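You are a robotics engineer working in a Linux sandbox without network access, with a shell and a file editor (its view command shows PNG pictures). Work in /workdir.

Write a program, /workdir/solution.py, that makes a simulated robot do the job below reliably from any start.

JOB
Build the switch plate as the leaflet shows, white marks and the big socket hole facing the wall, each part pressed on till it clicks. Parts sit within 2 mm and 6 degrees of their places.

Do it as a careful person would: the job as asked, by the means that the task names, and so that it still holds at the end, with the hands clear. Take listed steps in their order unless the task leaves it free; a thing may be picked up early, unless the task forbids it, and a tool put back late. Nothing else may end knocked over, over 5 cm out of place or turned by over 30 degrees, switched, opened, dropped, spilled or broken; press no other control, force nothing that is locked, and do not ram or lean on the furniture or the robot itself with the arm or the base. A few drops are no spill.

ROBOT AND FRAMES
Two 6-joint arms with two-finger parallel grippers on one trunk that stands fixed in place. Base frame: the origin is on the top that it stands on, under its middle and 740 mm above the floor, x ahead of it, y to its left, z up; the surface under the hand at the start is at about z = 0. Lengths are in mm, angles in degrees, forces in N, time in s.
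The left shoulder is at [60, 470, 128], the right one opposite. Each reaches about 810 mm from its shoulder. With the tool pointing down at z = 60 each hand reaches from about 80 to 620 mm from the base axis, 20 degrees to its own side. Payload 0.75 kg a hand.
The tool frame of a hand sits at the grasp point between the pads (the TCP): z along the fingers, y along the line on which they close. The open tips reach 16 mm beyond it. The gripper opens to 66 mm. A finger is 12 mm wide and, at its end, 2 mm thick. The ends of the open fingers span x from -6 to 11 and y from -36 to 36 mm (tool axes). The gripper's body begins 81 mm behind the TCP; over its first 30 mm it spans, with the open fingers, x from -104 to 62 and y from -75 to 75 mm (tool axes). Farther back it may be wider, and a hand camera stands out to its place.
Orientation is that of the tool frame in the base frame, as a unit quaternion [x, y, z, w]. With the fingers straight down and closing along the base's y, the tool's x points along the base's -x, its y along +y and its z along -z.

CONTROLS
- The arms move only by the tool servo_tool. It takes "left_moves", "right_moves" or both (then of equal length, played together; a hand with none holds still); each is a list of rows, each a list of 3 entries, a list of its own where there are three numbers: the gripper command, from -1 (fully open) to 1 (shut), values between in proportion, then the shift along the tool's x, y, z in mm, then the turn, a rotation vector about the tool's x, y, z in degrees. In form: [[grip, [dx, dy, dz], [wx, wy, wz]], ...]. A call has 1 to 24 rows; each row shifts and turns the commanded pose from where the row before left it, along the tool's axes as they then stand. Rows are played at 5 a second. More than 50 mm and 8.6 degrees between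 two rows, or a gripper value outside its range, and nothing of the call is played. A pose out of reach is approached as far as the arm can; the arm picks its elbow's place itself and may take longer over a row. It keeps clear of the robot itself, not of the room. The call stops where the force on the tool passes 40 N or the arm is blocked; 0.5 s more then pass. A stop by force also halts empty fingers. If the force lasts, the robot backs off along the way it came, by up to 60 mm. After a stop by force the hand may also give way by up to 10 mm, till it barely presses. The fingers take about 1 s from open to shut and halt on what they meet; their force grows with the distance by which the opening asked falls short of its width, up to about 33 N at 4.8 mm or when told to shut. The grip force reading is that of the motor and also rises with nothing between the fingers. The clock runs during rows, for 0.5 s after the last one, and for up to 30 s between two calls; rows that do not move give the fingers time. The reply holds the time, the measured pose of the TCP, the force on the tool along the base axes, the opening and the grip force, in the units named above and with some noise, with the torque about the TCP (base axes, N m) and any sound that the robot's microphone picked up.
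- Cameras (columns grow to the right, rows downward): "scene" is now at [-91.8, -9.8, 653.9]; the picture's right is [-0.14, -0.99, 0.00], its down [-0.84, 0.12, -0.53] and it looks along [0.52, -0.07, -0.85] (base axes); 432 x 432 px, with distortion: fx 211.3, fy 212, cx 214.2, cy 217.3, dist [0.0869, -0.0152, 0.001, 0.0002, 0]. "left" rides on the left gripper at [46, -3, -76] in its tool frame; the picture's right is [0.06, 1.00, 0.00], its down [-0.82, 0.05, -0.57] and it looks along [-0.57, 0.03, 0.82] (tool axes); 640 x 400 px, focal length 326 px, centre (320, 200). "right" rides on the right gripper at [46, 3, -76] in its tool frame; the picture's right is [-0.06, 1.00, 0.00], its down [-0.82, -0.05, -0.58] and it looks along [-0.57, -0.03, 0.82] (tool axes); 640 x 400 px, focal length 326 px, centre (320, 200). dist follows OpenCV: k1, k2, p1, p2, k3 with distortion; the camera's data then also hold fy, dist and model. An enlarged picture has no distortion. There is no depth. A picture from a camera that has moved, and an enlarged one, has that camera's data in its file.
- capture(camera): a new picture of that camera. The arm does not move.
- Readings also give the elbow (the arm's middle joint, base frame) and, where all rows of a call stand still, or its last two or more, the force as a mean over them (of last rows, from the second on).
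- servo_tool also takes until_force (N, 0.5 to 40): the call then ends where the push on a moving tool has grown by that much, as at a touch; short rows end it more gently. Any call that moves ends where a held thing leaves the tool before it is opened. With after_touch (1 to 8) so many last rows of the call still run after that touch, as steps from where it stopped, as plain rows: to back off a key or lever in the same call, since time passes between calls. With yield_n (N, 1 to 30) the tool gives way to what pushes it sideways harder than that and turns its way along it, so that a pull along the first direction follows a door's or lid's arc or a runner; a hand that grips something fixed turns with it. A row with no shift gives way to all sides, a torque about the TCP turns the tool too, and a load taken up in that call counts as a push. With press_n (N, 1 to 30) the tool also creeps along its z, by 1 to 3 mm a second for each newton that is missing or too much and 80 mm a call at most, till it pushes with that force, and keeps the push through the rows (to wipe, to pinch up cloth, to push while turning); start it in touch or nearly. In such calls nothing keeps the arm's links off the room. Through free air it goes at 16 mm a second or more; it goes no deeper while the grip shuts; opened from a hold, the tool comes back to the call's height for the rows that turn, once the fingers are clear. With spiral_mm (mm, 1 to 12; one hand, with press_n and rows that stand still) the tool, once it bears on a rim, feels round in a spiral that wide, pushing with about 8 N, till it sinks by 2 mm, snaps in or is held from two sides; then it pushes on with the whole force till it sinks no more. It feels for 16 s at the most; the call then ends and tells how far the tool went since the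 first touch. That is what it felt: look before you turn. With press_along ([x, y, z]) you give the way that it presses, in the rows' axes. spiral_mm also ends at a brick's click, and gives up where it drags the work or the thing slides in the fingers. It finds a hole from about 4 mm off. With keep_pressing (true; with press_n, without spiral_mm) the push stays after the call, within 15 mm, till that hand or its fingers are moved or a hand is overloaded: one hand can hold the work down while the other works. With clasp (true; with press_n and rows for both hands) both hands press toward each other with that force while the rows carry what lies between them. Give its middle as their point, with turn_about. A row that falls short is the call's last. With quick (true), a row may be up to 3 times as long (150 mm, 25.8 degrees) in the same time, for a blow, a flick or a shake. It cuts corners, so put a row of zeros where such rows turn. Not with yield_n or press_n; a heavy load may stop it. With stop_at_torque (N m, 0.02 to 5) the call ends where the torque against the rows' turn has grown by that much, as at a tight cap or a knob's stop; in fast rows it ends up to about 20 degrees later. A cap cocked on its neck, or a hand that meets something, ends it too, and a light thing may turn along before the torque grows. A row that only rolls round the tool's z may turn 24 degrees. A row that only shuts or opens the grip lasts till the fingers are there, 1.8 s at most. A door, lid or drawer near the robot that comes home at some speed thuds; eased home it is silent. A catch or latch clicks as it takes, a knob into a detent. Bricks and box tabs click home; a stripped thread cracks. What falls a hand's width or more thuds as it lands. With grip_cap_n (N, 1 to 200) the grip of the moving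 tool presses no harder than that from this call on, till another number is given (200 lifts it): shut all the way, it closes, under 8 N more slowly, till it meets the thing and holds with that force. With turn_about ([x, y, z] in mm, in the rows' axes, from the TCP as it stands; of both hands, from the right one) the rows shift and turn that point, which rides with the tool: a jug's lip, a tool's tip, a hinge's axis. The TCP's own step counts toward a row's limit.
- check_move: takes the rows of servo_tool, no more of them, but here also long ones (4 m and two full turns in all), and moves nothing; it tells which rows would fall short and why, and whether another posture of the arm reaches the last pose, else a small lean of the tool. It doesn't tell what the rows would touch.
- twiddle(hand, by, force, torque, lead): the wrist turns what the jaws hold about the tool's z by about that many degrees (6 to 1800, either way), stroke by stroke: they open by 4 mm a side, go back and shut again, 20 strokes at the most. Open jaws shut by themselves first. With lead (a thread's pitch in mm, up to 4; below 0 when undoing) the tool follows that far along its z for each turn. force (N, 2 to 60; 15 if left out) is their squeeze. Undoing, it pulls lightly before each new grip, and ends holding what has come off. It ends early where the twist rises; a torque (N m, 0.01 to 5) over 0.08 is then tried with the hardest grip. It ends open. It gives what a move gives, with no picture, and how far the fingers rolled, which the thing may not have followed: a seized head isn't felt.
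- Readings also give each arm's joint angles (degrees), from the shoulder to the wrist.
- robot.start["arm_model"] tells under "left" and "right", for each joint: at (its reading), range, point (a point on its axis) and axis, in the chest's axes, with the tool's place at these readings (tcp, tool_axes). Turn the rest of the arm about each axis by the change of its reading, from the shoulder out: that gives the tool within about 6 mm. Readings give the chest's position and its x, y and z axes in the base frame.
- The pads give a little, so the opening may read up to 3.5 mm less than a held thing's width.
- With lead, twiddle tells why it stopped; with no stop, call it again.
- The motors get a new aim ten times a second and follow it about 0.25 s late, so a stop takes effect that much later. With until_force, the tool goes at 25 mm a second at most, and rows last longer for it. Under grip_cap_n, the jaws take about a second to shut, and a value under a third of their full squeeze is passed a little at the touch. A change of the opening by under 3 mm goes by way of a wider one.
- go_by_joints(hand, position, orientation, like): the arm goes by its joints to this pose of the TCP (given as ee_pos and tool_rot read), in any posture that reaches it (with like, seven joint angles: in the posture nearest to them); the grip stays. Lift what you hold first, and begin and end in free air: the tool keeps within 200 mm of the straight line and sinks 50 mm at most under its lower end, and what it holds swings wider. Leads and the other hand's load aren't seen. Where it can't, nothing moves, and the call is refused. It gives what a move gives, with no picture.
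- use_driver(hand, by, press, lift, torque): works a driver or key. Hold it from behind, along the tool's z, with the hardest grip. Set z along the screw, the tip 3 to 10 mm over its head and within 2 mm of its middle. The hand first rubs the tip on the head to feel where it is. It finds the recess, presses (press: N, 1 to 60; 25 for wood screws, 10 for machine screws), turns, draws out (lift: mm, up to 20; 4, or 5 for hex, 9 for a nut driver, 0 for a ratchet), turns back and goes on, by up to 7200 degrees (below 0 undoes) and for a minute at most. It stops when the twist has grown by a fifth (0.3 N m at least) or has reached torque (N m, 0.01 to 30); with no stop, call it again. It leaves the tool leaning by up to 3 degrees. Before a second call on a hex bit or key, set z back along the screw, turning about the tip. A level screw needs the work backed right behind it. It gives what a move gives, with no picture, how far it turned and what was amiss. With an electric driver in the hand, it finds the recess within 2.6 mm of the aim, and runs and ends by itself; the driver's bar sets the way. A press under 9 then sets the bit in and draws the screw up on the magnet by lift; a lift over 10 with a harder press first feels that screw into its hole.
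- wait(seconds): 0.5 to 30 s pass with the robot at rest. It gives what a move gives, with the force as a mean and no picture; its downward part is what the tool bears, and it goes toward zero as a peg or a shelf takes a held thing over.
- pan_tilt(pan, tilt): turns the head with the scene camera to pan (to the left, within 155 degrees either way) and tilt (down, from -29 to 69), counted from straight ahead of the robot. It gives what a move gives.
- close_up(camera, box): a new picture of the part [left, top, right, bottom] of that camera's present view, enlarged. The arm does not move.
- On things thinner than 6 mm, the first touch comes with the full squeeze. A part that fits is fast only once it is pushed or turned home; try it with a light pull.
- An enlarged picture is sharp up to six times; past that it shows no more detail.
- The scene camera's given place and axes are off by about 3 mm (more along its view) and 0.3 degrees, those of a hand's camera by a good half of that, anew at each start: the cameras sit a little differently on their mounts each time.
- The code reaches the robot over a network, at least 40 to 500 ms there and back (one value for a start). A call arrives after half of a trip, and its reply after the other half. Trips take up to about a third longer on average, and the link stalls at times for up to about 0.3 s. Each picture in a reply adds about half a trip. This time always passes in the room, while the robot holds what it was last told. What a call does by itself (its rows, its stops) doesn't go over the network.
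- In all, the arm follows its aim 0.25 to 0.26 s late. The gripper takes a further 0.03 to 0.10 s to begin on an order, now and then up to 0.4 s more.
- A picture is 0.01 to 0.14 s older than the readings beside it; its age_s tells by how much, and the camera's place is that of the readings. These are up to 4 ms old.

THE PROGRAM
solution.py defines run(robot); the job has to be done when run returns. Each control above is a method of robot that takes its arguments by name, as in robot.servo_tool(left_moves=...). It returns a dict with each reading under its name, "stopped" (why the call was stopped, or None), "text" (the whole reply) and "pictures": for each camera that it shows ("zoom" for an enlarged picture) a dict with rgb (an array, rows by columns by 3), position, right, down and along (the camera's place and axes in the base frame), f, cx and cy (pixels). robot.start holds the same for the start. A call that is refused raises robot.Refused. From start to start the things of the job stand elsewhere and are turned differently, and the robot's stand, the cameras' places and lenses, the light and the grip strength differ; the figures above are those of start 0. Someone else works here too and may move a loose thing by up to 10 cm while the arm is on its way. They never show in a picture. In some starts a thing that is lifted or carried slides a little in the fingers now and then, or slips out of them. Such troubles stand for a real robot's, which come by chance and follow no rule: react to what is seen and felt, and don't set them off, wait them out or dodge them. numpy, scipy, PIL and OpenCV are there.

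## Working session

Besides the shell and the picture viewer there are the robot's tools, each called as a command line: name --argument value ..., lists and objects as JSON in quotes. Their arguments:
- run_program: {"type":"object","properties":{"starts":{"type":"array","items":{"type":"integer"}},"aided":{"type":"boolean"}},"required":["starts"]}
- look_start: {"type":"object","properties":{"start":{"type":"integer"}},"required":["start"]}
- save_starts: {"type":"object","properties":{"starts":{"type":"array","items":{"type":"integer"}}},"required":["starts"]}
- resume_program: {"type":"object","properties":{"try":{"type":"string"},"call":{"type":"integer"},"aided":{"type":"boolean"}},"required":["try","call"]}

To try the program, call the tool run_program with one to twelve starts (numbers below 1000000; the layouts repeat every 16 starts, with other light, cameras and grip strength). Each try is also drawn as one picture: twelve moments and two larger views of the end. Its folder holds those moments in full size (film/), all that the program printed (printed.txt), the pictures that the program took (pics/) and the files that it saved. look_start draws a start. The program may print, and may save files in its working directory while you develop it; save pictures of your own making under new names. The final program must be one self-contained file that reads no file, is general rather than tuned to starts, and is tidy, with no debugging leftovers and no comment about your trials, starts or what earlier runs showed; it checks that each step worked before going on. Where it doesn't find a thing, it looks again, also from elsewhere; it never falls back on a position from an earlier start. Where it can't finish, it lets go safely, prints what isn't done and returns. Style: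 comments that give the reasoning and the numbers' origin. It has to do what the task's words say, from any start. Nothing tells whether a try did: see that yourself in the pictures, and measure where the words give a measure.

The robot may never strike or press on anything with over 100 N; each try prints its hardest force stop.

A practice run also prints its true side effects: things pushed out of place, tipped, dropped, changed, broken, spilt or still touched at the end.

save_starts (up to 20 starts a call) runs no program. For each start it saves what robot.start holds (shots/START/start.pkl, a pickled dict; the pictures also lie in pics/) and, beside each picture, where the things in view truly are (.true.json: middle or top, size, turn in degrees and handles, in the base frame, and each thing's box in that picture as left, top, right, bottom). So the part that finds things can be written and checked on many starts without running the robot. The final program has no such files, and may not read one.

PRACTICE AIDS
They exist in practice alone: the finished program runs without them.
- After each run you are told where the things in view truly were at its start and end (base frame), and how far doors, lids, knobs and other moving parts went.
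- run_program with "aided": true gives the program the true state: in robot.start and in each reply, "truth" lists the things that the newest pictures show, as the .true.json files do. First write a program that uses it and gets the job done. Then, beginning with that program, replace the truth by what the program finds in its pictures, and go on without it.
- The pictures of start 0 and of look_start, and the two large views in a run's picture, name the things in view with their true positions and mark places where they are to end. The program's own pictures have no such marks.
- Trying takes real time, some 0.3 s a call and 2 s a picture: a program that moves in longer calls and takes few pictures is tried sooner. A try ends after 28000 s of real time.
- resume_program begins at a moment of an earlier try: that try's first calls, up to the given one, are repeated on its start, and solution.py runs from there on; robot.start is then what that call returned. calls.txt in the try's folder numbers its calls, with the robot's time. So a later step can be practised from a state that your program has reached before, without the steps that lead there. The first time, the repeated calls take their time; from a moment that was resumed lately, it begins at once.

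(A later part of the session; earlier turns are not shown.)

```bash
cd /workdir && cat src/10_base.py src/12_debug.py src/15_box.py src/20_shape.py
```

```text
import collections
import itertools

import cv2
import numpy as np
from scipy.optimize import least_squares
from scipy.spatial.transform import Rotation

# Lengths are in mm and angles in degrees. A pose is a 4 x 4 matrix.


# ---------------------------------------------------------------- geometry

def unit(v):
    v = np.asarray(v, float)
    return v / np.maximum(np.linalg.norm(v, axis=-1, keepdims=True), 1e-12)


def pose(shift=(0, 0, 0), turn=(0, 0, 0)):
    """The pose with this origin and this rotation vector."""
    T = np.eye(4)
    T[:3, :3] = cv2.Rodrigues(np.radians(np.asarray(turn, float)))[0]
    T[:3, 3] = shift
    return T


def flat_pose(x, y, z, yaw):
    return pose((x, y, z), (0, 0, yaw))


def inv(T):
    out = np.eye(4)
    out[:3, :3] = T[:3, :3].T
    out[:3, 3] = -T[:3, :3].T @ T[:3, 3]
    return out


def apply(T, points):
    return np.asarray(points, float) @ T[:3, :3].T + T[:3, 3]


def turn_of(T):
    return Rotation.from_matrix(T[:3, :3]).as_rotvec(degrees=True)


def yaw_of(T):
    return np.degrees(np.arctan2(T[1, 0] - T[0, 1], T[0, 0] + T[1, 1]))


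def tilt_of(T):
    return np.degrees(np.arccos(np.clip(T[2, 2], -1, 1)))


def gap(A, B):
    """Distance and angle between two poses."""
    return np.linalg.norm(A[:3, 3] - B[:3, 3]), np.linalg.norm(turn_of(inv(A) @ B))


def change_between(A, B):
    """The shift and the turn, in base axes, that take pose A to pose B."""
    return np.concatenate([B[:3, 3] - A[:3, 3], turn_of(B @ inv(A))])


def changed(T, change):
    out = pose(turn=change[3:]) @ T
    out[:3, 3] = T[:3, 3] + change[:3]
    return out


def raised(T, height):
    return pose((0, 0, height)) @ T


def wrap(angle, period=360.0):
    return (angle + period / 2) % period - period / 2


def corners(low, high):
    return np.array(list(itertools.product(*zip(low, high))), float)


class View:
    """A picture with its pinhole camera; T is the camera's pose (right, down, along)."""

    def __init__(self, picture):
        self.f, self.centre = picture["f"], np.array([picture["cx"], picture["cy"]]) - 0.5
        self.rgb = np.ascontiguousarray(picture["rgb"][..., :3], dtype=np.uint8)
        self.size = np.array(self.rgb.shape[1::-1])
        K = np.array([[self.f, 0, self.centre[0]], [0, self.f, self.centre[1]], [0, 0, 1]])
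        self.lens, self.dist = K.copy(), picture.get("dist")
        self.lens[1, 1] = picture.get("fy", self.f)
        if self.dist is not None:
            self.dist = np.array(self.dist, float)
            maps = cv2.initUndistortRectifyMap(self.lens, self.dist, None, K, self.size.tolist(),
                                               cv2.CV_32FC1)
            self.rgb = cv2.remap(self.rgb, *maps, cv2.INTER_LINEAR, borderMode=cv2.BORDER_REPLICATE)
        axes = np.column_stack([picture["right"], picture["down"], picture["along"]])
        self.T = np.eye(4)
        self.T[:3, :3] = Rotation.from_matrix(axes).as_matrix()
        self.T[:3, 3] = picture["position"]
        # In the logarithm an edge's strength is a contrast, whatever the lighting.
        self.log = np.log(self.rgb.astype(np.float32) + 25)

    def pixels(self, in_camera):
        depth = np.maximum(in_camera[..., 2:], 1e-3)
        return self.centre + self.f * in_camera[..., :2] / depth

    def project(self, points):
        return self.pixels(apply(inv(self.T), points))

    def rays(self, pixels):
        xy = (np.asarray(pixels, float) - self.centre) / self.f
        return np.concatenate([xy, np.ones_like(xy[..., :1])], -1) @ self.T[:3, :3].T

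    def on_level(self, pixels, z):
        rays = self.rays(pixels)
        return self.T[:3, 3] + rays * (z - self.T[2, 3]) / np.minimum(rays[..., 2:], -1e-3)

    def inside(self, pixels, margin=0):
        return np.all((pixels >= margin) & (pixels <= self.size - 1 - margin), axis=-1)

    def sample(self, image, pixels):
        grid = np.asarray(pixels, np.float32)
        flat = grid.reshape(len(grid), -1, 2)
        out = cv2.remap(image, flat, None, cv2.INTER_LINEAR, borderMode=cv2.BORDER_REPLICATE)
        return out.reshape(grid.shape[:-1] + image.shape[2:])

    def close_up(self, robot, camera, points):
        """A new picture of this view's camera, enlarged around the points (six times at most)."""
        pixels = cv2.projectPoints(apply(inv(self.T), points), np.zeros(3), np.zeros(3),
                                   self.lens, self.dist)[0][:, 0]
        low, high = np.clip([pixels.min(axis=0), pixels.max(axis=0)], 0, self.size)
        size = np.ceil(self.size * np.clip(np.max((high - low) / self.size), 1 / 6, 1))
        corner = np.round(np.clip((low + high - size) / 2, 0, self.size - size))
        box = np.concatenate([corner, corner + size]).astype(int).tolist()
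        view = View(robot.close_up(camera=camera, box=box)["pictures"]["zoom"])
        view.T = self.T
        return view

DEBUG = None
import pickle, time
_log = []; _rob = [None]
np.set_printoptions(precision=2, suppress=True, linewidth=200)
def show(T): return np.concatenate([T[:3, 3], turn_of(T)]).round(2)
def trace(*a):
    with open("trace.txt", "a") as f: print(f"[{_rob[0].n if _rob[0] else 0}]", *[round(x, 2) if isinstance(x, float) else x for x in a], file=f)
def keep(tag, view, *items, blockers=()):
    v = object.__new__(View); d = dict(view.__dict__); d.pop("log"); d["rgb"] = cv2.imencode(".png", d["rgb"])[1]
    with open("views.pkl", "ab") as f: pickle.dump((tag, _rob[0].n if _rob[0] else 0, d, items, list(blockers)), f)
class Spy:
    def __init__(s, r): s.r = r; s.n = 0; s.start = r.start; s.Refused = r.Refused; _rob[0] = s; s.truth = None
    def __getattr__(s, k):
        def call(**a):
            s.n += 1
            out = getattr(s.r, k)(**a)
            s.truth = out.get("truth") or s.truth
            known = ("left_", "right_", "time", "chest", "head", "left joints", "right joints")
            extra = [l for l in out.get("text", "").splitlines() if l.strip() and not l.startswith(known)]
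            if k not in ("capture", "close_up") and (extra or out.get("stopped")): trace("  >>", k, out.get("stopped"), extra)
            return out
        return call

class Box:
    """The room that something takes up."""

    def __init__(self, low, high, T=np.eye(4)):
        self.T = T @ pose(np.add(low, high) / 2)
        self.half = np.subtract(high, low) / 2

    def distance(self, points):
        beyond = np.abs((points - self.T[:3, 3]) @ self.T[:3, :3]) - self.half
        return np.linalg.norm(np.maximum(beyond, 0), axis=-1) + np.minimum(beyond.max(axis=-1), 0)

    def corners(self, margin=0.0):
        return apply(self.T, corners(-self.half - margin, self.half + margin))

    def solid(self, margin=0.0):
        """Its six planes: normal and offset."""
        normals = np.vstack([self.T[:3, :3].T, -self.T[:3, :3].T])
        return np.column_stack([normals, normals @ self.T[:3, 3] + np.tile(self.half, 2) + margin])


# ---------------------------------------------------------------- edge models

class Shape:
    """Points along the edges of a rigid thing, and the convex solids that may hide them.

    Each point has the edge's direction, the normals of the two faces that meet there, the way
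    'out' across the edge, the radius that the edge is rounded by, a sign (+1: brighter outside,
    -1: darker outside, 0: either) and whether it shows only as an outline.
    """

    def __init__(self, step):
        self.step = step
        self.rows = np.zeros((0, 18))
        self.solids = []
        self.bulk = []      # boxes (low, high) that the thing fills
        self.white = None   # points on its mark
        self.turns = (0,)   # the turns about z that leave its outline as it is

    def edge(self, a, b, n1, n2, out, sign=0, radius=0.0, outline=False, count=None):
        a, b = np.asarray(a, float), np.asarray(b, float)
        count = count or max(2, int(np.linalg.norm(b - a) / self.step))
        at = a + (b - a) * ((np.arange(count) + 0.75) / (count + 0.5))[:, None]
        rest = np.concatenate([unit(b - a), n1, n2, unit(out), [radius, sign, outline]])
        self.rows = np.vstack([self.rows, np.hstack([at, np.tile(rest, (count, 1))])])

    def block(self, low, high, T=np.eye(4)):
        """A box that only hides things."""
        self.solids.append(Box(low, high, T).solid())

    def box(self, low, high, radius=0.0, sign=0, T=np.eye(4), only=None):
        """A box with rounded edges that shows by its outline."""
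        self.block(low, high, T)
        ends = np.array([np.add(low, radius), np.subtract(high, radius)], float)
        for k, (si, sj) in itertools.product(range(3), itertools.product((0, 1), repeat=2)):
            i, j = (k + 1) % 3, (k + 2) % 3
            line = ends.copy()
            line[:, i], line[:, j] = ends[si, i], ends[sj, j]
            n1, n2 = T[:3, i] * (2 * si - 1), T[:3, j] * (2 * sj - 1)
            if only is None or only(n1 + n2):
                self.edge(*apply(T, line), n1, n2, n1 + n2, sign, radius, True)

    def polygon(self, points, sign=0, T=np.eye(4), count=None):
        """A flat figure in the xy plane of T, seen from +z; points run anticlockwise."""
        points = apply(T, np.column_stack([points, np.zeros(len(points))]))
        for a, b in zip(points, np.roll(points, -1, axis=0)):
            self.edge(a, b, T[:3, 2], T[:3, 2], np.cross(b - a, T[:3, 2]), sign, count=count)

    def rectangle(self, x0, x1, y0, y1, sign=0, T=np.eye(4), count=None):
        self.polygon([(x0, y0), (x1, y0), (x1, y1), (x0, y1)], sign, T, count)

    def circle(self, x, y, radius, sign=0, T=np.eye(4), sides=12):
        angle = np.arange(sides) * 2 * np.pi / sides
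        outer = radius / np.cos(np.pi / sides)
        self.polygon(np.column_stack([x + outer * np.cos(angle), y + outer * np.sin(angle)]),
                     sign, T, 1)

    def turned(self, profile, sign=0, sides=48):
        """A convex solid of revolution about z; profile lists (radius, z) from the foot up."""
        angle = np.arange(sides) * 2 * np.pi / sides
        radial = np.column_stack([np.cos(angle), np.sin(angle), np.zeros(sides)])
        up = np.array([0.0, 0.0, 1.0])
        bands = list(zip(profile, profile[1:]))
        faces = [unit(radial * (z1 - z0) + up * (r0 - r1)) for (r0, z0), (r1, z1) in bands]
        rings = [np.tile(-up, (sides, 1))] + faces + [np.tile(up, (sides, 1))]
        planes = [[0, 0, -1, -profile[0][1]], [0, 0, 1, profile[-1][1]]]
        for s in range(sides):
            along = 0.1 * np.cross(up, radial[s])
            for (r, z), below, above in zip(profile, rings, rings[1:]):
                at = radial[s] * r + up * z
                self.edge(at - along, at + along, below[s], above[s], below[s] + above[s],
                          sign, outline=True, count=1)
            between = unit(radial[s] + radial[s - 1])
            for ((r0, z0), (r1, z1)), face in zip(bands, faces):
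                planes.append([*face[s], face[s] @ (radial[s] * r0 + up * z0)])
                if z1 - z0 > 4:
                    self.edge(between * r0 + up * z0, between * r1 + up * z1, face[s],
                              face[s - 1], between, sign, outline=True)
        self.solids.append(np.array(planes, float))

    def solids_at(self, T, margin=0.0):
        out = []
        for planes in self.solids:
            normals = planes[:, :3] @ T[:3, :3].T
            out.append(np.column_stack([normals, planes[:, 3] + normals @ T[:3, 3] + margin]))
        return out


def hidden(eye, points, solids):
    """Which points lie behind one of the convex solids (rows: normal, offset), seen from eye."""
    out = np.zeros(len(points), bool)
    for planes in solids:
        rate = (points - eye) @ planes[:, :3].T
        rate = np.where(np.abs(rate) < 1e-9, 1e-9, rate)
        reach = (planes[:, 3] - planes[:, :3] @ eye) / rate
        enter = np.where(rate < 0, reach, 0).max(axis=1)
        leave = np.where(rate > 0, reach, 1).min(axis=1)
        out |= enter < np.minimum(leave, 1)
    return out


class Edges:
    """The edge points of a shape at pose T that a view shows."""

    def __init__(self, view, shape, T, blockers=()):
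        rows = shape.rows
        eye = apply(inv(T), view.T[:3, 3])
        sight = unit(eye - rows[:, :3])
        faces = [np.sum(sight * rows[:, k:k + 3], axis=1) for k in (6, 9)]
        shown = np.where(rows[:, 17] > 0, faces[0] * faces[1] < 0, np.maximum(*faces) > 0.15)
        rows, sight = rows[shown], sight[shown]
        across = unit(np.cross(rows[:, 3:6], sight))
        across *= np.sign(np.sum(across * rows[:, 12:15], axis=1))[:, None]
        points = rows[:, :3] + across * rows[:, 15:16]
        world = apply(T, points)
        keep = view.inside(view.project(world), 3) & (apply(inv(view.T), world)[:, 2] > 20)
        keep[keep] = ~hidden(eye, points[keep] + across[keep] * (0.45 * rows[keep, 15:16]),
                             shape.solids_at(np.eye(4), -0.08))
        keep[keep] = ~hidden(view.T[:3, 3], world[keep], blockers)
        self.view, self.points, self.sign = view, points[keep], rows[keep, 16]
        self.pixels = view.project(world[keep])
        self.scale = view.f / apply(inv(view.T), world[keep])[:, 2]  # pixels per mm
        self.tangent = unit(view.project(apply(T, self.points + 0.1 * rows[keep, 3:6])) - self.pixels)
        outward = view.project(apply(T, self.points + 0.1 * across[keep])) - self.pixels
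        self.normal = self.tangent[:, ::-1] * [1, -1]
        self.normal *= np.sign(np.sum(self.normal * outward, axis=1))[:, None]

    def search(self, reach):
        """Finds for each point the three strongest steps in brightness within reach mm."""
        span = np.maximum(reach * self.scale, 3.0)
        half = int(np.clip(np.ceil(np.median(span) / 0.7), 5, 30))
        offsets = np.arange(-half - 2, half + 3) * (span / half)[:, None]
        sideways = np.linspace(-1, 1, 5) * np.clip(0.8 * self.scale, 1.5, 6)[:, None]
        grid = (self.pixels[:, None, None] + offsets[:, :, None, None] * self.normal[:, None, None]
                + sideways[:, None, :, None] * self.tangent[:, None, None])
        profile = self.view.sample(self.view.log, grid).mean(axis=2)
        slope = profile[:, 2:] - profile[:, :-2]
        slope = cv2.GaussianBlur(slope, (5, 1), 0.8)
        strength = np.sqrt(np.mean(slope ** 2, axis=2))
        strength[slope.mean(axis=2) * self.sign[:, None] < 0] = 0
        left, mid, right = strength[:, :-2], strength[:, 1:-1], strength[:, 2:]
        peaks = np.where((mid > left) & (mid >= right) & (mid > 0.035), mid, 0)
        fine = 0.5 * (left - right) / np.minimum(left - 2 * mid + right, -1e-6)
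        where = offsets[:, 2:-2] + np.clip(fine, -0.5, 0.5) * (span / half)[:, None]
        best = np.argsort(-peaks, axis=1)[:, :3]
        self.found = np.take_along_axis(where, best, 1)
        self.strength = np.take_along_axis(peaks, best, 1)

    def misfit(self, T, tolerance):
        """Each point's distance in mm to its likeliest step, and the weight it deserves."""
        moved = np.sum((self.view.project(apply(T, self.points)) - self.pixels) * self.normal, 1)
        off = (self.found - moved[:, None]) / self.scale[:, None]
        width = np.maximum(tolerance, 0.6 / self.scale)[:, None]
        weight = np.minimum(self.strength / 0.12, 1) / (1 + (off / width) ** 2) ** 2
        weight *= np.sqrt(self.strength / np.maximum(self.strength[:, :1], 1e-6))
        pick = np.arange(len(off)), weight.argmax(axis=1)
        return off[pick], weight[pick]

    def jacobian(self, T):
        """How the points move across their edges (mm) with a shift and turn in T's own axes."""
        M = inv(self.view.T) @ T
        at = apply(M, self.points)
        push = np.column_stack([self.normal, -np.sum(self.normal * at[:, :2], 1) / at[:, 2]])
        push = push @ M[:3, :3]
        return np.hstack([push, np.radians(np.cross(self.points, push))])


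class Fit:
    """The pose at which a shape's edges lie on the edges in one or more views.

    spread says how far the guess may be off along and about its own axes; reaches are the
    search distances of the rounds. share is the part of the visible edge points that matched.
    """

    def __init__(self, views, shape, guess, spread, reaches, blockers=(), start=None):
        T = guess if start is None else start
        stiff = np.diag(1.0 / np.square(spread))
        self.T, self.share, self.count, self.info = T, 0.0, 0, stiff
        for reach in reaches:
            sets = [e for e in (Edges(v, shape, T, blockers) for v in views) if len(e.points) > 3]
            if not sets:
                return
            for edges in sets:
                edges.search(reach)
            for tolerance in reach * np.array([0.8, 0.5, 0.35, 0.25, 0.2]):
                off, weight = map(np.concatenate, zip(*(e.misfit(T, tolerance) for e in sets)))
                J = np.vstack([e.jacobian(T) for e in sets])
                # Neighbouring points share their errors, so each counts for less than its pixel.
                noise = np.concatenate([0.15 + 0.6 / e.scale for e in sets]) + 0.5 * tolerance
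                JW = J.T * (weight / noise ** 2)
                drift = inv(guess) @ T
                self.info = JW @ J + stiff
                step = np.linalg.solve(
                    self.info, JW @ off - stiff @ np.concatenate([drift[:3, 3], turn_of(drift)]))
                T = T @ pose(step[:3], step[3:])
        off, weight = map(np.concatenate, zip(*(e.misfit(T, 0.3) for e in sets)))
        near = np.concatenate([np.maximum(0.35, 1.0 / e.scale) for e in sets])
        matched = (np.abs(off) < near) & (weight > 0)
        self.T, self.share, self.count = T, matched.mean(), int(matched.sum())


def sweep(view, shape, poses, reach, slack, blockers=()):
    """Slides a shape's edges across the picture, by up to reach mm from each of the poses.

    Gives (score, pose, swing) for each, best first. The score is the share of edge points that have
    a step of their direction within about slack mm; swing is the turn about the camera that takes
    the pose to where it scores that.
    """
    scale = view.f / np.median([apply(inv(view.T), T[:3, 3])[2] for T in poses])
    shrink = min(1.0, 1.5 / (slack * scale))
    span = int(reach * scale * shrink) + 1
    small = cv2.resize(view.log, None, fx=shrink, fy=shrink, interpolation=cv2.INTER_AREA)
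    right, down = (cv2.Scharr(small, -1, *axis) / 16 for axis in ((1, 0), (0, 1)))
    step = np.mean(right ** 2 + down ** 2, axis=2) + 1e-9
    maps = []
    for angle in np.arange(16) * np.pi / 8:
        slope = right * float(np.cos(angle)) + down * float(np.sin(angle))
        aligned = (np.mean(slope ** 2, axis=2) / step) ** 5 * (slope.mean(axis=2) > 0)
        maps.append(aligned * np.clip((np.sqrt(step) - 0.03) / 0.12, 0, 1))
    maps += [np.maximum(maps[k], maps[k - 8]) for k in range(16)]
    maps = np.array([np.pad(cv2.blur(cv2.dilate(m, np.ones((3, 3))), (3, 3)), span + 2) for m in maps])
    windows = np.lib.stride_tricks.sliding_window_view(maps, (2 * span + 1,) * 2, axis=(1, 2))
    results, eye = [], pose(view.T[:3, 3])
    for T in poses:
        edges = Edges(view, shape, T, blockers)
        if len(edges.points) < 12:
            continue
        angle = np.arctan2(edges.normal[:, 1], edges.normal[:, 0]) + np.pi * (edges.sign < 0)
        layer = np.round(angle * 8 / np.pi).astype(int) % 16 + 16 * (edges.sign == 0)
        column, row = ((edges.pixels + 0.5) * shrink).astype(int).T + 2
        scores = windows[layer, row, column].mean(axis=0)
        best = np.array(np.unravel_index(scores.argmax(), scores.shape))
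        middle = edges.pixels.mean(axis=0)
        before, after = unit(view.rays([middle, middle + (best[::-1] - span) / shrink]))
        swing = eye @ pose(turn=np.degrees(np.cross(before, after))) @ inv(eye)
        results.append((scores.max(), T, swing))
    return sorted(results, key=lambda result: -result[0])


def slid(view, T, swing):
    """Pose T moved at its own height to where the swing takes it in the picture."""
    out = T.copy()
    out[:3, 3] = view.on_level(view.project(apply(swing, T[:3, 3])), T[2, 3])
    return out
```

```bash
cd /workdir && cat src/25_things.py src/30_chain.py src/32_bulk.py src/35_arm.py
```

```text
# ---------------------------------------------------------------- the things of the job
# All sizes were measured by fitting these models to enlarged pictures. The frame's axes: origin in
# the middle of its top, x along it to the robot's right, y to the wall. A part's axes: origin in
# the middle of its foot, y toward its white mark (or big hole), z up.

PITCH = 22.5          # width of one slot with its divider
FRAME_TOP = 44.3      # height of the frame's top over the table
BODY = 24.0           # a module's grey body, which goes into the slot, ends at this height
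HEAD = 35.0           # and its dark head, which stays out, at this one
RINGS = ((0, 10.3, 4.67), (9.4, -8.75, 3.74), (-9.4, -8.75, 3.74))  # socket holes: x, y, radius
FRAME_BULK = [((-116, -36, -33), (116, 36, 0)), ((-150, -65, -FRAME_TOP), (150, 65, -33))]


def frame_shape(coarse=False):
    shape = Shape(12 if coarse else 4)
    board = pose((0, 0, -33))
    shape.rectangle(-115.9, 115.9, -36, 36)
    shape.rectangle(-88.8, 88.8, -19.37, 19.37, 1)
    shape.polygon([(-13.2, -60.9), (13.2, -60.9), (0, -41.2)], 0, board, 6)
    shape.block((-115.9, -36, -33), (115.9, 36, -0.3))
    if coarse:
        shape.rectangle(-150, 150, -65, 65, 0, board)
        return shape
    for k, side in itertools.product((-2, -1, 0, 2, 3), (-1, 1)):
        x = k * PITCH + side * 1.25
        shape.edge((x, -18.5, 0), (x, 18.5, 0), (0, 0, 1), (0, 0, 1), (side, 0, 0), -1, count=14)
    for side in (-1, 1):
        shape.circle(side * 104.3, 0, 2.7, 1)
    return shape


def module_shape(form):
    shape = Shape(2)
    half = 10.75 if form == "switch" else 22.0
    shape.box((-half, -22, BODY), (half, 22, HEAD - 0.1), 0.8)
    shape.box((1.3 - half, -18.85, 0), (half - 1.3, 18.85, BODY + 2), 0.7)
    shape.bulk = [((-half, -22, BODY), (half, 22, HEAD)),
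                  ((1.3 - half, -18.85, 0), (half - 1.3, 18.85, BODY))]
    shape.turns = range(0, 360, 90)
    top = pose((0, 0, HEAD + 0.1))
    if form == "switch":
        rocker = pose((0, 0, 36.75), (2, 0, 0))
        shape.box((-9.55, -19.9, -4), (9.55, 19.9, 0), 0.7, 0, rocker)
        shape.rectangle(-5.97, 5.97, 11.8, 16.45, -1, rocker @ pose((0, 0, 0.15)), 8)
        shape.white, shape.turns = apply(rocker, corners((-4, 13.2, 0), (4, 15, 0))), (0, 180)
    elif form == "socket":
        shape.rectangle(-19.8, 19.8, -19.8, 19.8, -1, top, 12)
        for x, y, radius in RINGS:
            shape.circle(x, y, radius, -1, top)
            shape.circle(x, y, radius - 0.8, 1, top)
        shape.white = np.array([apply(flat_pose(x, y, HEAD, angle), (radius - 0.4, 0, 0))
                                for x, y, radius in RINGS for angle in range(0, 360, 30)])
    else:
        shape.rectangle(-19.6, -13.3, 15.25, 20.6, -1, top, 6)
        shape.turned([(3, HEAD), (3, 45), (2, 46)], -1, 24)
        shape.bulk.append(((-3, -3, HEAD), (3, 3, 46)))
        shape.white = corners((-18, 16.8, HEAD), (-15, 19, HEAD))
    return shape


def knob_shape():
    shape = Shape(1.5)
    shape.turned([(13.75, 0), (13.75, 1.5)], 1)
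    shape.turned([(13, 0.5), (13, 13.6), (11.4, 16)], 1)
    shape.rectangle(-1.15, 1.15, 1.8, 11.8, -1, pose((0, 0, 16.1)), 8)
    shape.bulk = [((-13, -13, 0), (13, 13, 16))]
    shape.white = np.array([(x, y, 16) for x in (-0.9, 0, 0.9) for y in range(4, 12)])
    shape.turns = range(0, 360, 3)
    return shape


def cover_shape():
    shape = Shape(4)
    shape.box((-122.5, -42, 0), (122.5, 42, 9), 3, 1)
    shape.solids.clear()  # the window lets the view through; the four rims hide things instead
    for side in (-1, 1):
        T = pose(turn=(0, 0, 90 - 90 * side))
        shape.block((91, -39, 0), (119.5, 39, 9), T)
        shape.block((-119.5, 22.6, 0), (119.5, 39, 9), T)
        for z, way in ((0, -1), (9, 1)):
            shape.edge((side * 91, -22.6, z), (side * 91, 22.6, z), (-side, 0, 0), (0, 0, way),
                       (-side, 0, way), 1, outline=True, count=20)
            shape.edge((-91, side * 22.6, z), (91, side * 22.6, z), (0, -side, 0), (0, 0, way),
                       (0, -side, way), 1, outline=True)
    shape.bulk = [((-122.5, 22.6, 0), (122.5, 42, 9)), ((-122.5, -42, 0), (122.5, -22.6, 9)),
                  ((91, -42, 0), (122.5, 42, 9)), ((-122.5, -42, 0), (-91, 42, 9))]
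    return shape


def leaflet_shape():
    """An A3 sheet that leans back by 27 degrees; the origin is the middle of its foot."""
    shape = Shape(12)
    shape.rectangle(-210, 210, 0, 297, -1, LEAFLET_LEAN)
    return shape


LEAFLET_LEAN = pose(turn=(63, 0, 0))
FRAME = frame_shape()
SHAPES = {"socket": module_shape("socket"), "switch": module_shape("switch"),
          "regulator": module_shape("regulator"), "knob": knob_shape(), "cover": cover_shape()}


class Thing:
    """A part, at the pose at which it was last seen. The name's last word is its form."""

    def __init__(self, name, T):
        self.name, self.form, self.T = name, name.split()[-1], T
        self.shape = SHAPES[self.form]

    def boxes(self, T=None):
        return [Box(*ends, self.T if T is None else T) for ends in self.shape.bulk]

    def outline(self, margin=0.0, T=None):
        return np.vstack([box.corners(margin) for box in self.boxes(T)])

    def middle(self):
        return self.outline().mean(axis=0)


def face_mark(view, shape, T):
    """Of the turns that fit a part's outline alike, the one that puts its mark on white."""
    poses = [T @ pose(turn=(0, 0, turn)) for turn in shape.turns]
    pixels = np.array([view.project(apply(P, shape.white)) for P in poses])
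    return poses[view.sample(view.log, pixels).mean(axis=(1, 2)).argmax()]


# The fingers in the tool's axes: their ends lie at z = 16 and reach from x = -0.6 to 9.3.
TIP = np.array([4.3, 0.0, 16.0])
OPEN = 66.0


def finger_shape(width):
    """The fingers as their hand's camera sees them; they widen toward the palm."""
    shape = Shape(1.5)
    facing = (0.4, 0, -1)
    for side in (-1, 1):
        def at(x, y, back):
            return x, side * (width / 2 + y), TIP[2] - back

        shape.edge(at(-0.6, 0, 0), at(9.3, 0, 0), facing, facing, (0, -side, 0), 1, count=16)
        shape.edge(at(-0.6, 0, 0), at(-16.3, 4.3, 45), facing, facing, (-1, 0, 0), 1)
        shape.edge(at(9.5, 2.1, 1), at(15.3, 14.9, 30), facing, facing, (1, 0, 0), 1)
        faces = [((0, 0, 1), at(0, 0, 0)), ((0, 0, -1), at(0, 0, 85)), ((0, -side, 0), at(0, 0, 0)),
                 ((1, 0, 0.2), at(9.3, 0, 0)), ((-1, 0, 0.25), at(-0.6, 0, 0)),
                 ((0, side, 0.44), at(0, 1.7, 0))]
        shape.solids.append(np.array([[*unit(n), unit(n) @ point] for n, point in faces]))
    return shape


def finger_points(width):
    return np.array([(x, side * (width / 2 + y), TIP[2] - back)
                     for back in (0, 8, 16, 30, 50, 70) for side in (-1, 1)
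                     for x in (-0.6 - 0.3 * back, TIP[0], 9.3 + 0.2 * back)
                     for y in (0, 2 + 0.44 * back)])


# ---------------------------------------------------------------- the arms

class Chain:
    """An arm's kinematics: waist, shoulder, elbow, forearm roll, wrist pitch, tool roll."""

    REAL = [0, 1, 3, 4, 5, 6]  # the arm model lists a third joint that doesn't move

    def __init__(self, start, side):
        model = start["arm_model"][side]
        at, self.range, axes, points = (
            np.array(model[key], float)[self.REAL] for key in ("at", "range", "axis", "point"))
        self.mirror = np.sign(axes[0, 2])
        self.shoulder = points[1] + start["chest position"]
        upper = points[2] - points[1]
        self.upper = np.linalg.norm(upper)
        self.fore = np.linalg.norm(points[4] - points[2])
        self.hand = np.linalg.norm(model["tcp"] - points[4])
        outward = pose(turn=(0, 0, self.mirror * at[0]))[:3, 0]
        self.crook = np.degrees(np.arctan2(upper @ outward, upper[2])) - at[1]

    def links(self, q):
        """The poses of elbow, wrist and tool."""
        elbow = (pose(self.shoulder, (0, 0, self.mirror * q[0]))
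                 @ pose(turn=(0, q[1] + self.crook, 0))
                 @ pose((0, 0, self.upper), (0, q[2] - self.crook, 0)))
        wrist = (elbow @ pose((0, 0, self.fore), (0, 0, self.mirror * q[3]))
                 @ pose(turn=(0, q[4], 0)))
        return elbow, wrist, wrist @ pose((0, 0, self.hand), (0, 0, self.mirror * q[5]))

    def forward(self, q):
        return self.links(q)[2]

    def jacobian(self, q, point=(0, 0, 0)):
        """Shift of a point of the tool, and the tool's turn, per degree of each joint."""
        elbow, wrist, tool = self.links(q)
        axes = np.array([(0, 0, self.mirror), elbow[:3, 1], elbow[:3, 1], self.mirror * elbow[:3, 2],
                         wrist[:3, 1], self.mirror * wrist[:3, 2]])
        through = np.array([self.shoulder] * 2 + [elbow[:3, 3]] + [wrist[:3, 3]] * 3)
        return np.hstack([np.radians(np.cross(axes, apply(tool, point) - through)), axes]).T

    def solve(self, T):
        """The joint angles, elbow up, for a tool pose; out of reach the elbow comes out straight."""
        x, y, z = T[:3, 3] - self.hand * T[:3, 2] - self.shoulder
        waist = np.arctan2(y, x)
        bend = np.arccos(np.clip((x * x + y * y + z * z - self.upper ** 2 - self.fore ** 2)
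                                 / (2 * self.upper * self.fore), -1, 1))
        lean = (np.arctan2(np.hypot(x, y), z)
                - np.arctan2(self.fore * np.sin(bend), self.upper + self.fore * np.cos(bend)))
        waist, bend, lean = np.degrees([waist, bend, lean])
        R = (pose(turn=(0, 0, waist)) @ pose(turn=(0, lean + bend, 0)))[:3, :3].T @ T[:3, :3]
        roll, pitch, spin = np.degrees([np.arctan2(R[1, 2], R[0, 2]),
                                        np.arccos(np.clip(R[2, 2], -1, 1)),
                                        np.arctan2(R[2, 1], -R[2, 0])])
        return np.array([self.mirror * waist, lean - self.crook, bend + self.crook,
                         self.mirror * roll, pitch, self.mirror * spin])


# The robot's fixed parts, measured in the scene picture: the camera's pole, which leans back from
# its foot, and each arm's plate and turret.
ROBOT_BULK = [Box((-55, -55, 0), (55, 55, 14)), Box((-42, -42, 0), (42, 42, 70)),
              Box((-32, -32, 0), (32, 32, 420), pose((0, 0, 30), (0, -28, 0)))] + [
    Box(*ends, pose((60, y, 0))) for y in (-470, 470)
    for ends in (((-260, -104, 0), (104, 104, 24)), ((-260, -72, 0), (72, 72, 160)))]


# The hand behind its fingers, in the tool's axes: the rail with the camera, the bracket on the other
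# side, and the motor. The outer measures are the robot's data; the rest was seen in the scene picture.
HAND_BULK = [((-32, -75, -120), (32, 75, -81)), ((20, -20, -115), (62, 20, -66)),
             ((-108, -34, -155), (-30, 34, -81)), ((-36, -36, -230), (36, 36, -111))]
HAND_POINTS = np.vstack([list(itertools.product(*np.linspace(*ends, 4).T)) for ends in HAND_BULK])


class Trouble(Exception):
    """A step didn't work as it should."""


class Arm:
    """Moves one hand to true poses.

    The readings are off by an angle for each joint, which calibrate() finds. Each joint is a soft
    spring with friction: within BAND of its aim it only creeps (time constant CREEP), and it rests
    'bias' off its aim, by gravity and because rows aren't played exactly. The bias is estimated
    from how the joint answers each call.
    """

    BAND = np.array([0.2, 1.1, 0.45, 0.15, 0.35, 0.25])    # degrees, from step responses
    CREEP = np.array([4.0, 16.0, 6.0, 2.5, 4.0, 3.0])      # seconds, likewise

    def __init__(self, robot, side):
        self.robot, self.side = robot, side
        self.chain = Chain(robot.start, side)
        self.offsets, self.base, self.calibrated = np.zeros(6), np.eye(4), False
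        self.opening = OPEN   # what the fingers are told
        self.load = self.held = None   # the thing in the fingers, and its pose in the tool's axes
        self.clicks = 0
        self.read(robot.start)
        picture = robot.start["pictures"].get(side) or robot.capture(camera=side)["pictures"][side]
        self.camera = View(picture)
        self.mount = inv(self.chain.forward(self.q)) @ self.camera.T
        self.lose_aim()

    def read(self, reply):
        # Joint angles come rounded to 0.1 degrees, which is 0.8 mm at the hand; the position
        # reading is finer, so the angles are moved the least that makes them agree with it.
        q = np.array(reply[self.side + "_joint angles"], float)[Chain.REAL]
        miss = reply[self.side + "_ee_pos"] - self.chain.forward(q)[:3, 3]
        self.q = q + np.linalg.pinv(self.chain.jacobian(q)[:3]) @ miss
        self.width = reply[self.side + "_width"]
        self.force = np.array(reply.get(self.side + "_mean force", reply[self.side + "_wrist_force"]))
        self.time, self.stopped = reply["time"], reply["stopped"]
        heard = "".join(line for line in reply["text"].splitlines() if line.startswith("heard"))
        self.clicks += heard.count("snap") + heard.count("click")
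        self.reply = reply

    def tool(self, q):
        return self.base @ self.chain.forward(q + self.offsets)

    @property
    def T(self):
        """Where the tool truly is."""
        return self.tool(self.q)

    def joints_for(self, T):
        return self.chain.solve(inv(self.base) @ T) - self.offsets

    def allows(self, q):
        """Whether a posture keeps off the joints' limits and off a straight elbow or wrist."""
        low, high = self.chain.range.T
        return bool(np.all((q > low + 6) & (q < high - 6)) and q[4] > 12
                    and min(q[2], q[2] + self.offsets[2]) > self.chain.crook + 14)

    def boxes(self, margin=0.0):
        elbow, _, tool = (self.base @ T for T in self.chain.links(self.q + self.offsets))
        upper = elbow @ pose(turn=(0, self.chain.crook - self.q[2] - self.offsets[2], 0))
        parts = [(ends, tool) for ends in HAND_BULK + [((-25, -60, -81), (25, 60, 16))]]
        parts += [(((-35, -35, -35), (35, 35, self.chain.fore)), elbow),
                  (((-35, -45, -self.chain.upper), (35, 45, 35)), upper)]
        return [Box(np.subtract(low, margin), np.add(high, margin), T) for (low, high), T in parts]

    def clearance(self, q, boxes, width, load=()):
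        """The least gap between the boxes or the table and this arm, with points of its load."""
        elbow, _, tool = (self.base @ T for T in self.chain.links(q + self.offsets))
        forearm = [(0, 0, z) for z in np.linspace(0, self.chain.fore, 8)]
        groups = [(apply(tool, np.vstack([finger_points(width), *load])), 0),
                  (apply(tool, HAND_POINTS), 10), (apply(elbow, forearm), 50)]
        points = np.vstack([points for points, _ in groups])
        padding = np.concatenate([np.full(len(points), pad) for points, pad in groups])
        return np.min([points[:, 2]] + [box.distance(points) for box in boxes] - padding)

    # ---- moving

    def sag(self):
        """How far gravity holds the joints off their aim, as measured at rest."""
        reach = np.hypot(*(self.chain.links(self.q)[1][:2, 3] - self.chain.shoulder[:2]))
        return np.array([0, 0.15 + 0.002 * reach, 0.3, 0, 0, 0])

    def lose_aim(self):
        """After a stop the robot's aim, where the next row starts, is only known to be near."""
        self.aim, self.bias, self.doubt = self.chain.forward(self.q), self.sag(), np.full(6, 0.5 ** 2)

    def anchor(self):
        """Makes the aim exactly known, by a move to where the hand already is. For free air only."""
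        aim = self.chain.forward(self.q - self.sag())
        try:
            self.read(self.robot.go_by_joints(
                hand=self.side, position=aim[:3, 3].tolist(),
                orientation=Rotation.from_matrix(aim[:3, :3]).as_quat().tolist(),
                like=np.insert(self.q, 2, 0).tolist()))
        except self.robot.Refused as e:
            trace("anchor refused", e)
            return
        self.aim, self.bias, self.doubt = aim, self.sag(), np.full(6, 0.1 ** 2)

    def play(self, aims, free=True, **options):
        """Sends the joints' aims as rows; in free air it learns the bias from the answer."""
        rows, grip = [], float(np.clip(1 - 2 * self.opening / OPEN, -1, 1))
        for aim in map(self.chain.forward, aims):
            distance, angle = gap(self.aim, aim)
            for left in range(int(max(distance / 45, angle / 8)) + 1, 0, -1):
                step = inv(self.aim) @ aim
                shift, turn = np.round(step[:3, 3] / left, 3), np.round(turn_of(step) / left, 3)
                rows.append([grip, shift.tolist(), turn.tolist()])
                self.aim = self.aim @ pose(shift, turn)
        before, since = self.q, self.time
        for first in range(0, len(rows), 24):
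            self.read(self.robot.servo_tool(**{self.side + "_moves": rows[first:first + 24]}, **options))
            if self.stopped:
                self.lose_aim()
                raise Trouble(f"the {self.side} arm was stopped: {self.stopped}")
        self.doubt += len(aims) * np.square([0.015, 0.02, 0.03, 0.03, 0.04, 0.03])
        if free:
            self.learn(aims[-1], before, min(self.time - since, 0.2 * len(rows) + 1.2))

    def learn(self, aim, before, seconds):
        """A Kalman step on the bias, from how far the joints went against how far they should."""
        share = 1 - np.exp(-seconds / self.CREEP)
        pull = aim + self.bias - before
        held = np.clip(pull, -self.BAND, self.BAND)
        surprise = self.q - before - (pull - held) - share * held
        slid = (pull != held) | (np.abs(surprise) > share * self.BAND + 0.15)
        slope = np.where(slid, 1, share)
        noise = np.where(slid, 0.8 * self.BAND, [0.02, 0.025, 0.04, 0.04, 0.04, 0.04]) ** 2
        gain = self.doubt * slope / (self.doubt * slope ** 2 + noise)
        self.bias += gain * surprise
        self.doubt *= 1 - gain * slope

    def follow(self, path, free=True):
        """Passes through the postures, one a row, leading each joint by its friction."""
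        path = np.array([self.q, *path])
        lead = np.clip(3 * np.diff(path, axis=0), -0.7 * self.BAND, 0.7 * self.BAND)
        self.play(path[1:] + lead - self.bias, free)

    def line(self, T, step=20.0, free=True):
        """A straight move that slows down toward its end."""
        change = change_between(self.T, T)
        distance, angle = gap(self.T, T)
        count = int(max(distance / step, angle / 5)) + 2
        self.follow([self.joints_for(changed(self.T, change * np.sin(np.pi / 2 * k / count)))
                     for k in range(1, count + 1)], free)

    def nudge(self, T, point=TIP, free=True):
        """One correction toward T, in which the place of a point of the tool counts most.

        The aim leads each joint so far that it creeps, but doesn't break loose and overshoot.
        """
        weights = np.array([10, 10, 4, 1.5, 1.5, 1.5])
        J = self.chain.jacobian(self.q + self.offsets, point) * weights[:, None]
        wanted = weights * change_between(self.T @ pose(point), T @ pose(point))
        error = np.linalg.solve(J.T @ J + np.diag([3, 3, 6, 3, 3, 1]) ** 2, J.T @ wanted)
        lead = np.clip(0.25 * self.CREEP * error, -0.6 * self.BAND, 0.6 * self.BAND)
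        self.play([self.q + 0.8 * error + lead - self.bias] * 4, free)

    def settle(self, T, within=1.0, tries=6, point=TIP):
        for _ in range(tries):
            if max(gap(self.T @ pose(point), T @ pose(point))) < within:
                break
            self.nudge(T, point)

    def set_fingers(self, opening, free=False):
        """Opens or shuts the fingers while the joints are left without pull, so the hand stays."""
        self.opening = opening
        self.play([self.q - self.bias] * 3, free)

    # ---- looking

    def look(self, points=None):
        """A picture from this hand, enlarged around the points if given, with the true camera."""
        self.camera.T = self.T @ self.mount
        if points is not None:
            return self.camera.close_up(self.robot, self.side, points)
        view = View(self.robot.capture(camera=self.side)["pictures"][self.side])
        view.T = self.camera.T
        return view

    def fingers(self, margin=1.0):
        return finger_shape(self.width).solids_at(self.T, margin)

    def fit_mount(self, views):
        """Finds where the camera sits from where it sees the fingers."""
        for view in views:
            view.T = self.mount
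        fit = Fit(views, finger_shape(self.width), np.eye(4), (2, 2, 2, 0.2, 0.2, 0.2), (4, 3, 2, 1, 0.5))
        trace("mount", show(fit.T), fit.share)
        if fit.share > 0.4:
            self.mount = inv(fit.T) @ self.mount

    def fit_offsets(self, sightings, frame):
        """Finds the joints' offsets from sightings of the frame: (posture, its pose in the camera).

        The shoulder may also shift, because the frame's place is only the scene camera's word.
        """
        def misfits(x):
            errors = [change_between(frame, pose(x[6:]) @ self.chain.forward(q + x[:6]) @ self.mount @ seen)
                      for q, seen in sightings]
            return np.concatenate([np.ravel(errors / np.repeat([0.7, 0.25], 3)), x[:6] / 3, x[6:] / (6, 6, 2)])

        result = least_squares(misfits, np.zeros(9), loss="soft_l1", f_scale=2)
        trace("offsets", result.x, result.fun[:-9].reshape(-1, 6).std(axis=0) * np.repeat([0.7, 0.25], 3))
        self.offsets, self.base = result.x[:6], pose(result.x[6:])
```

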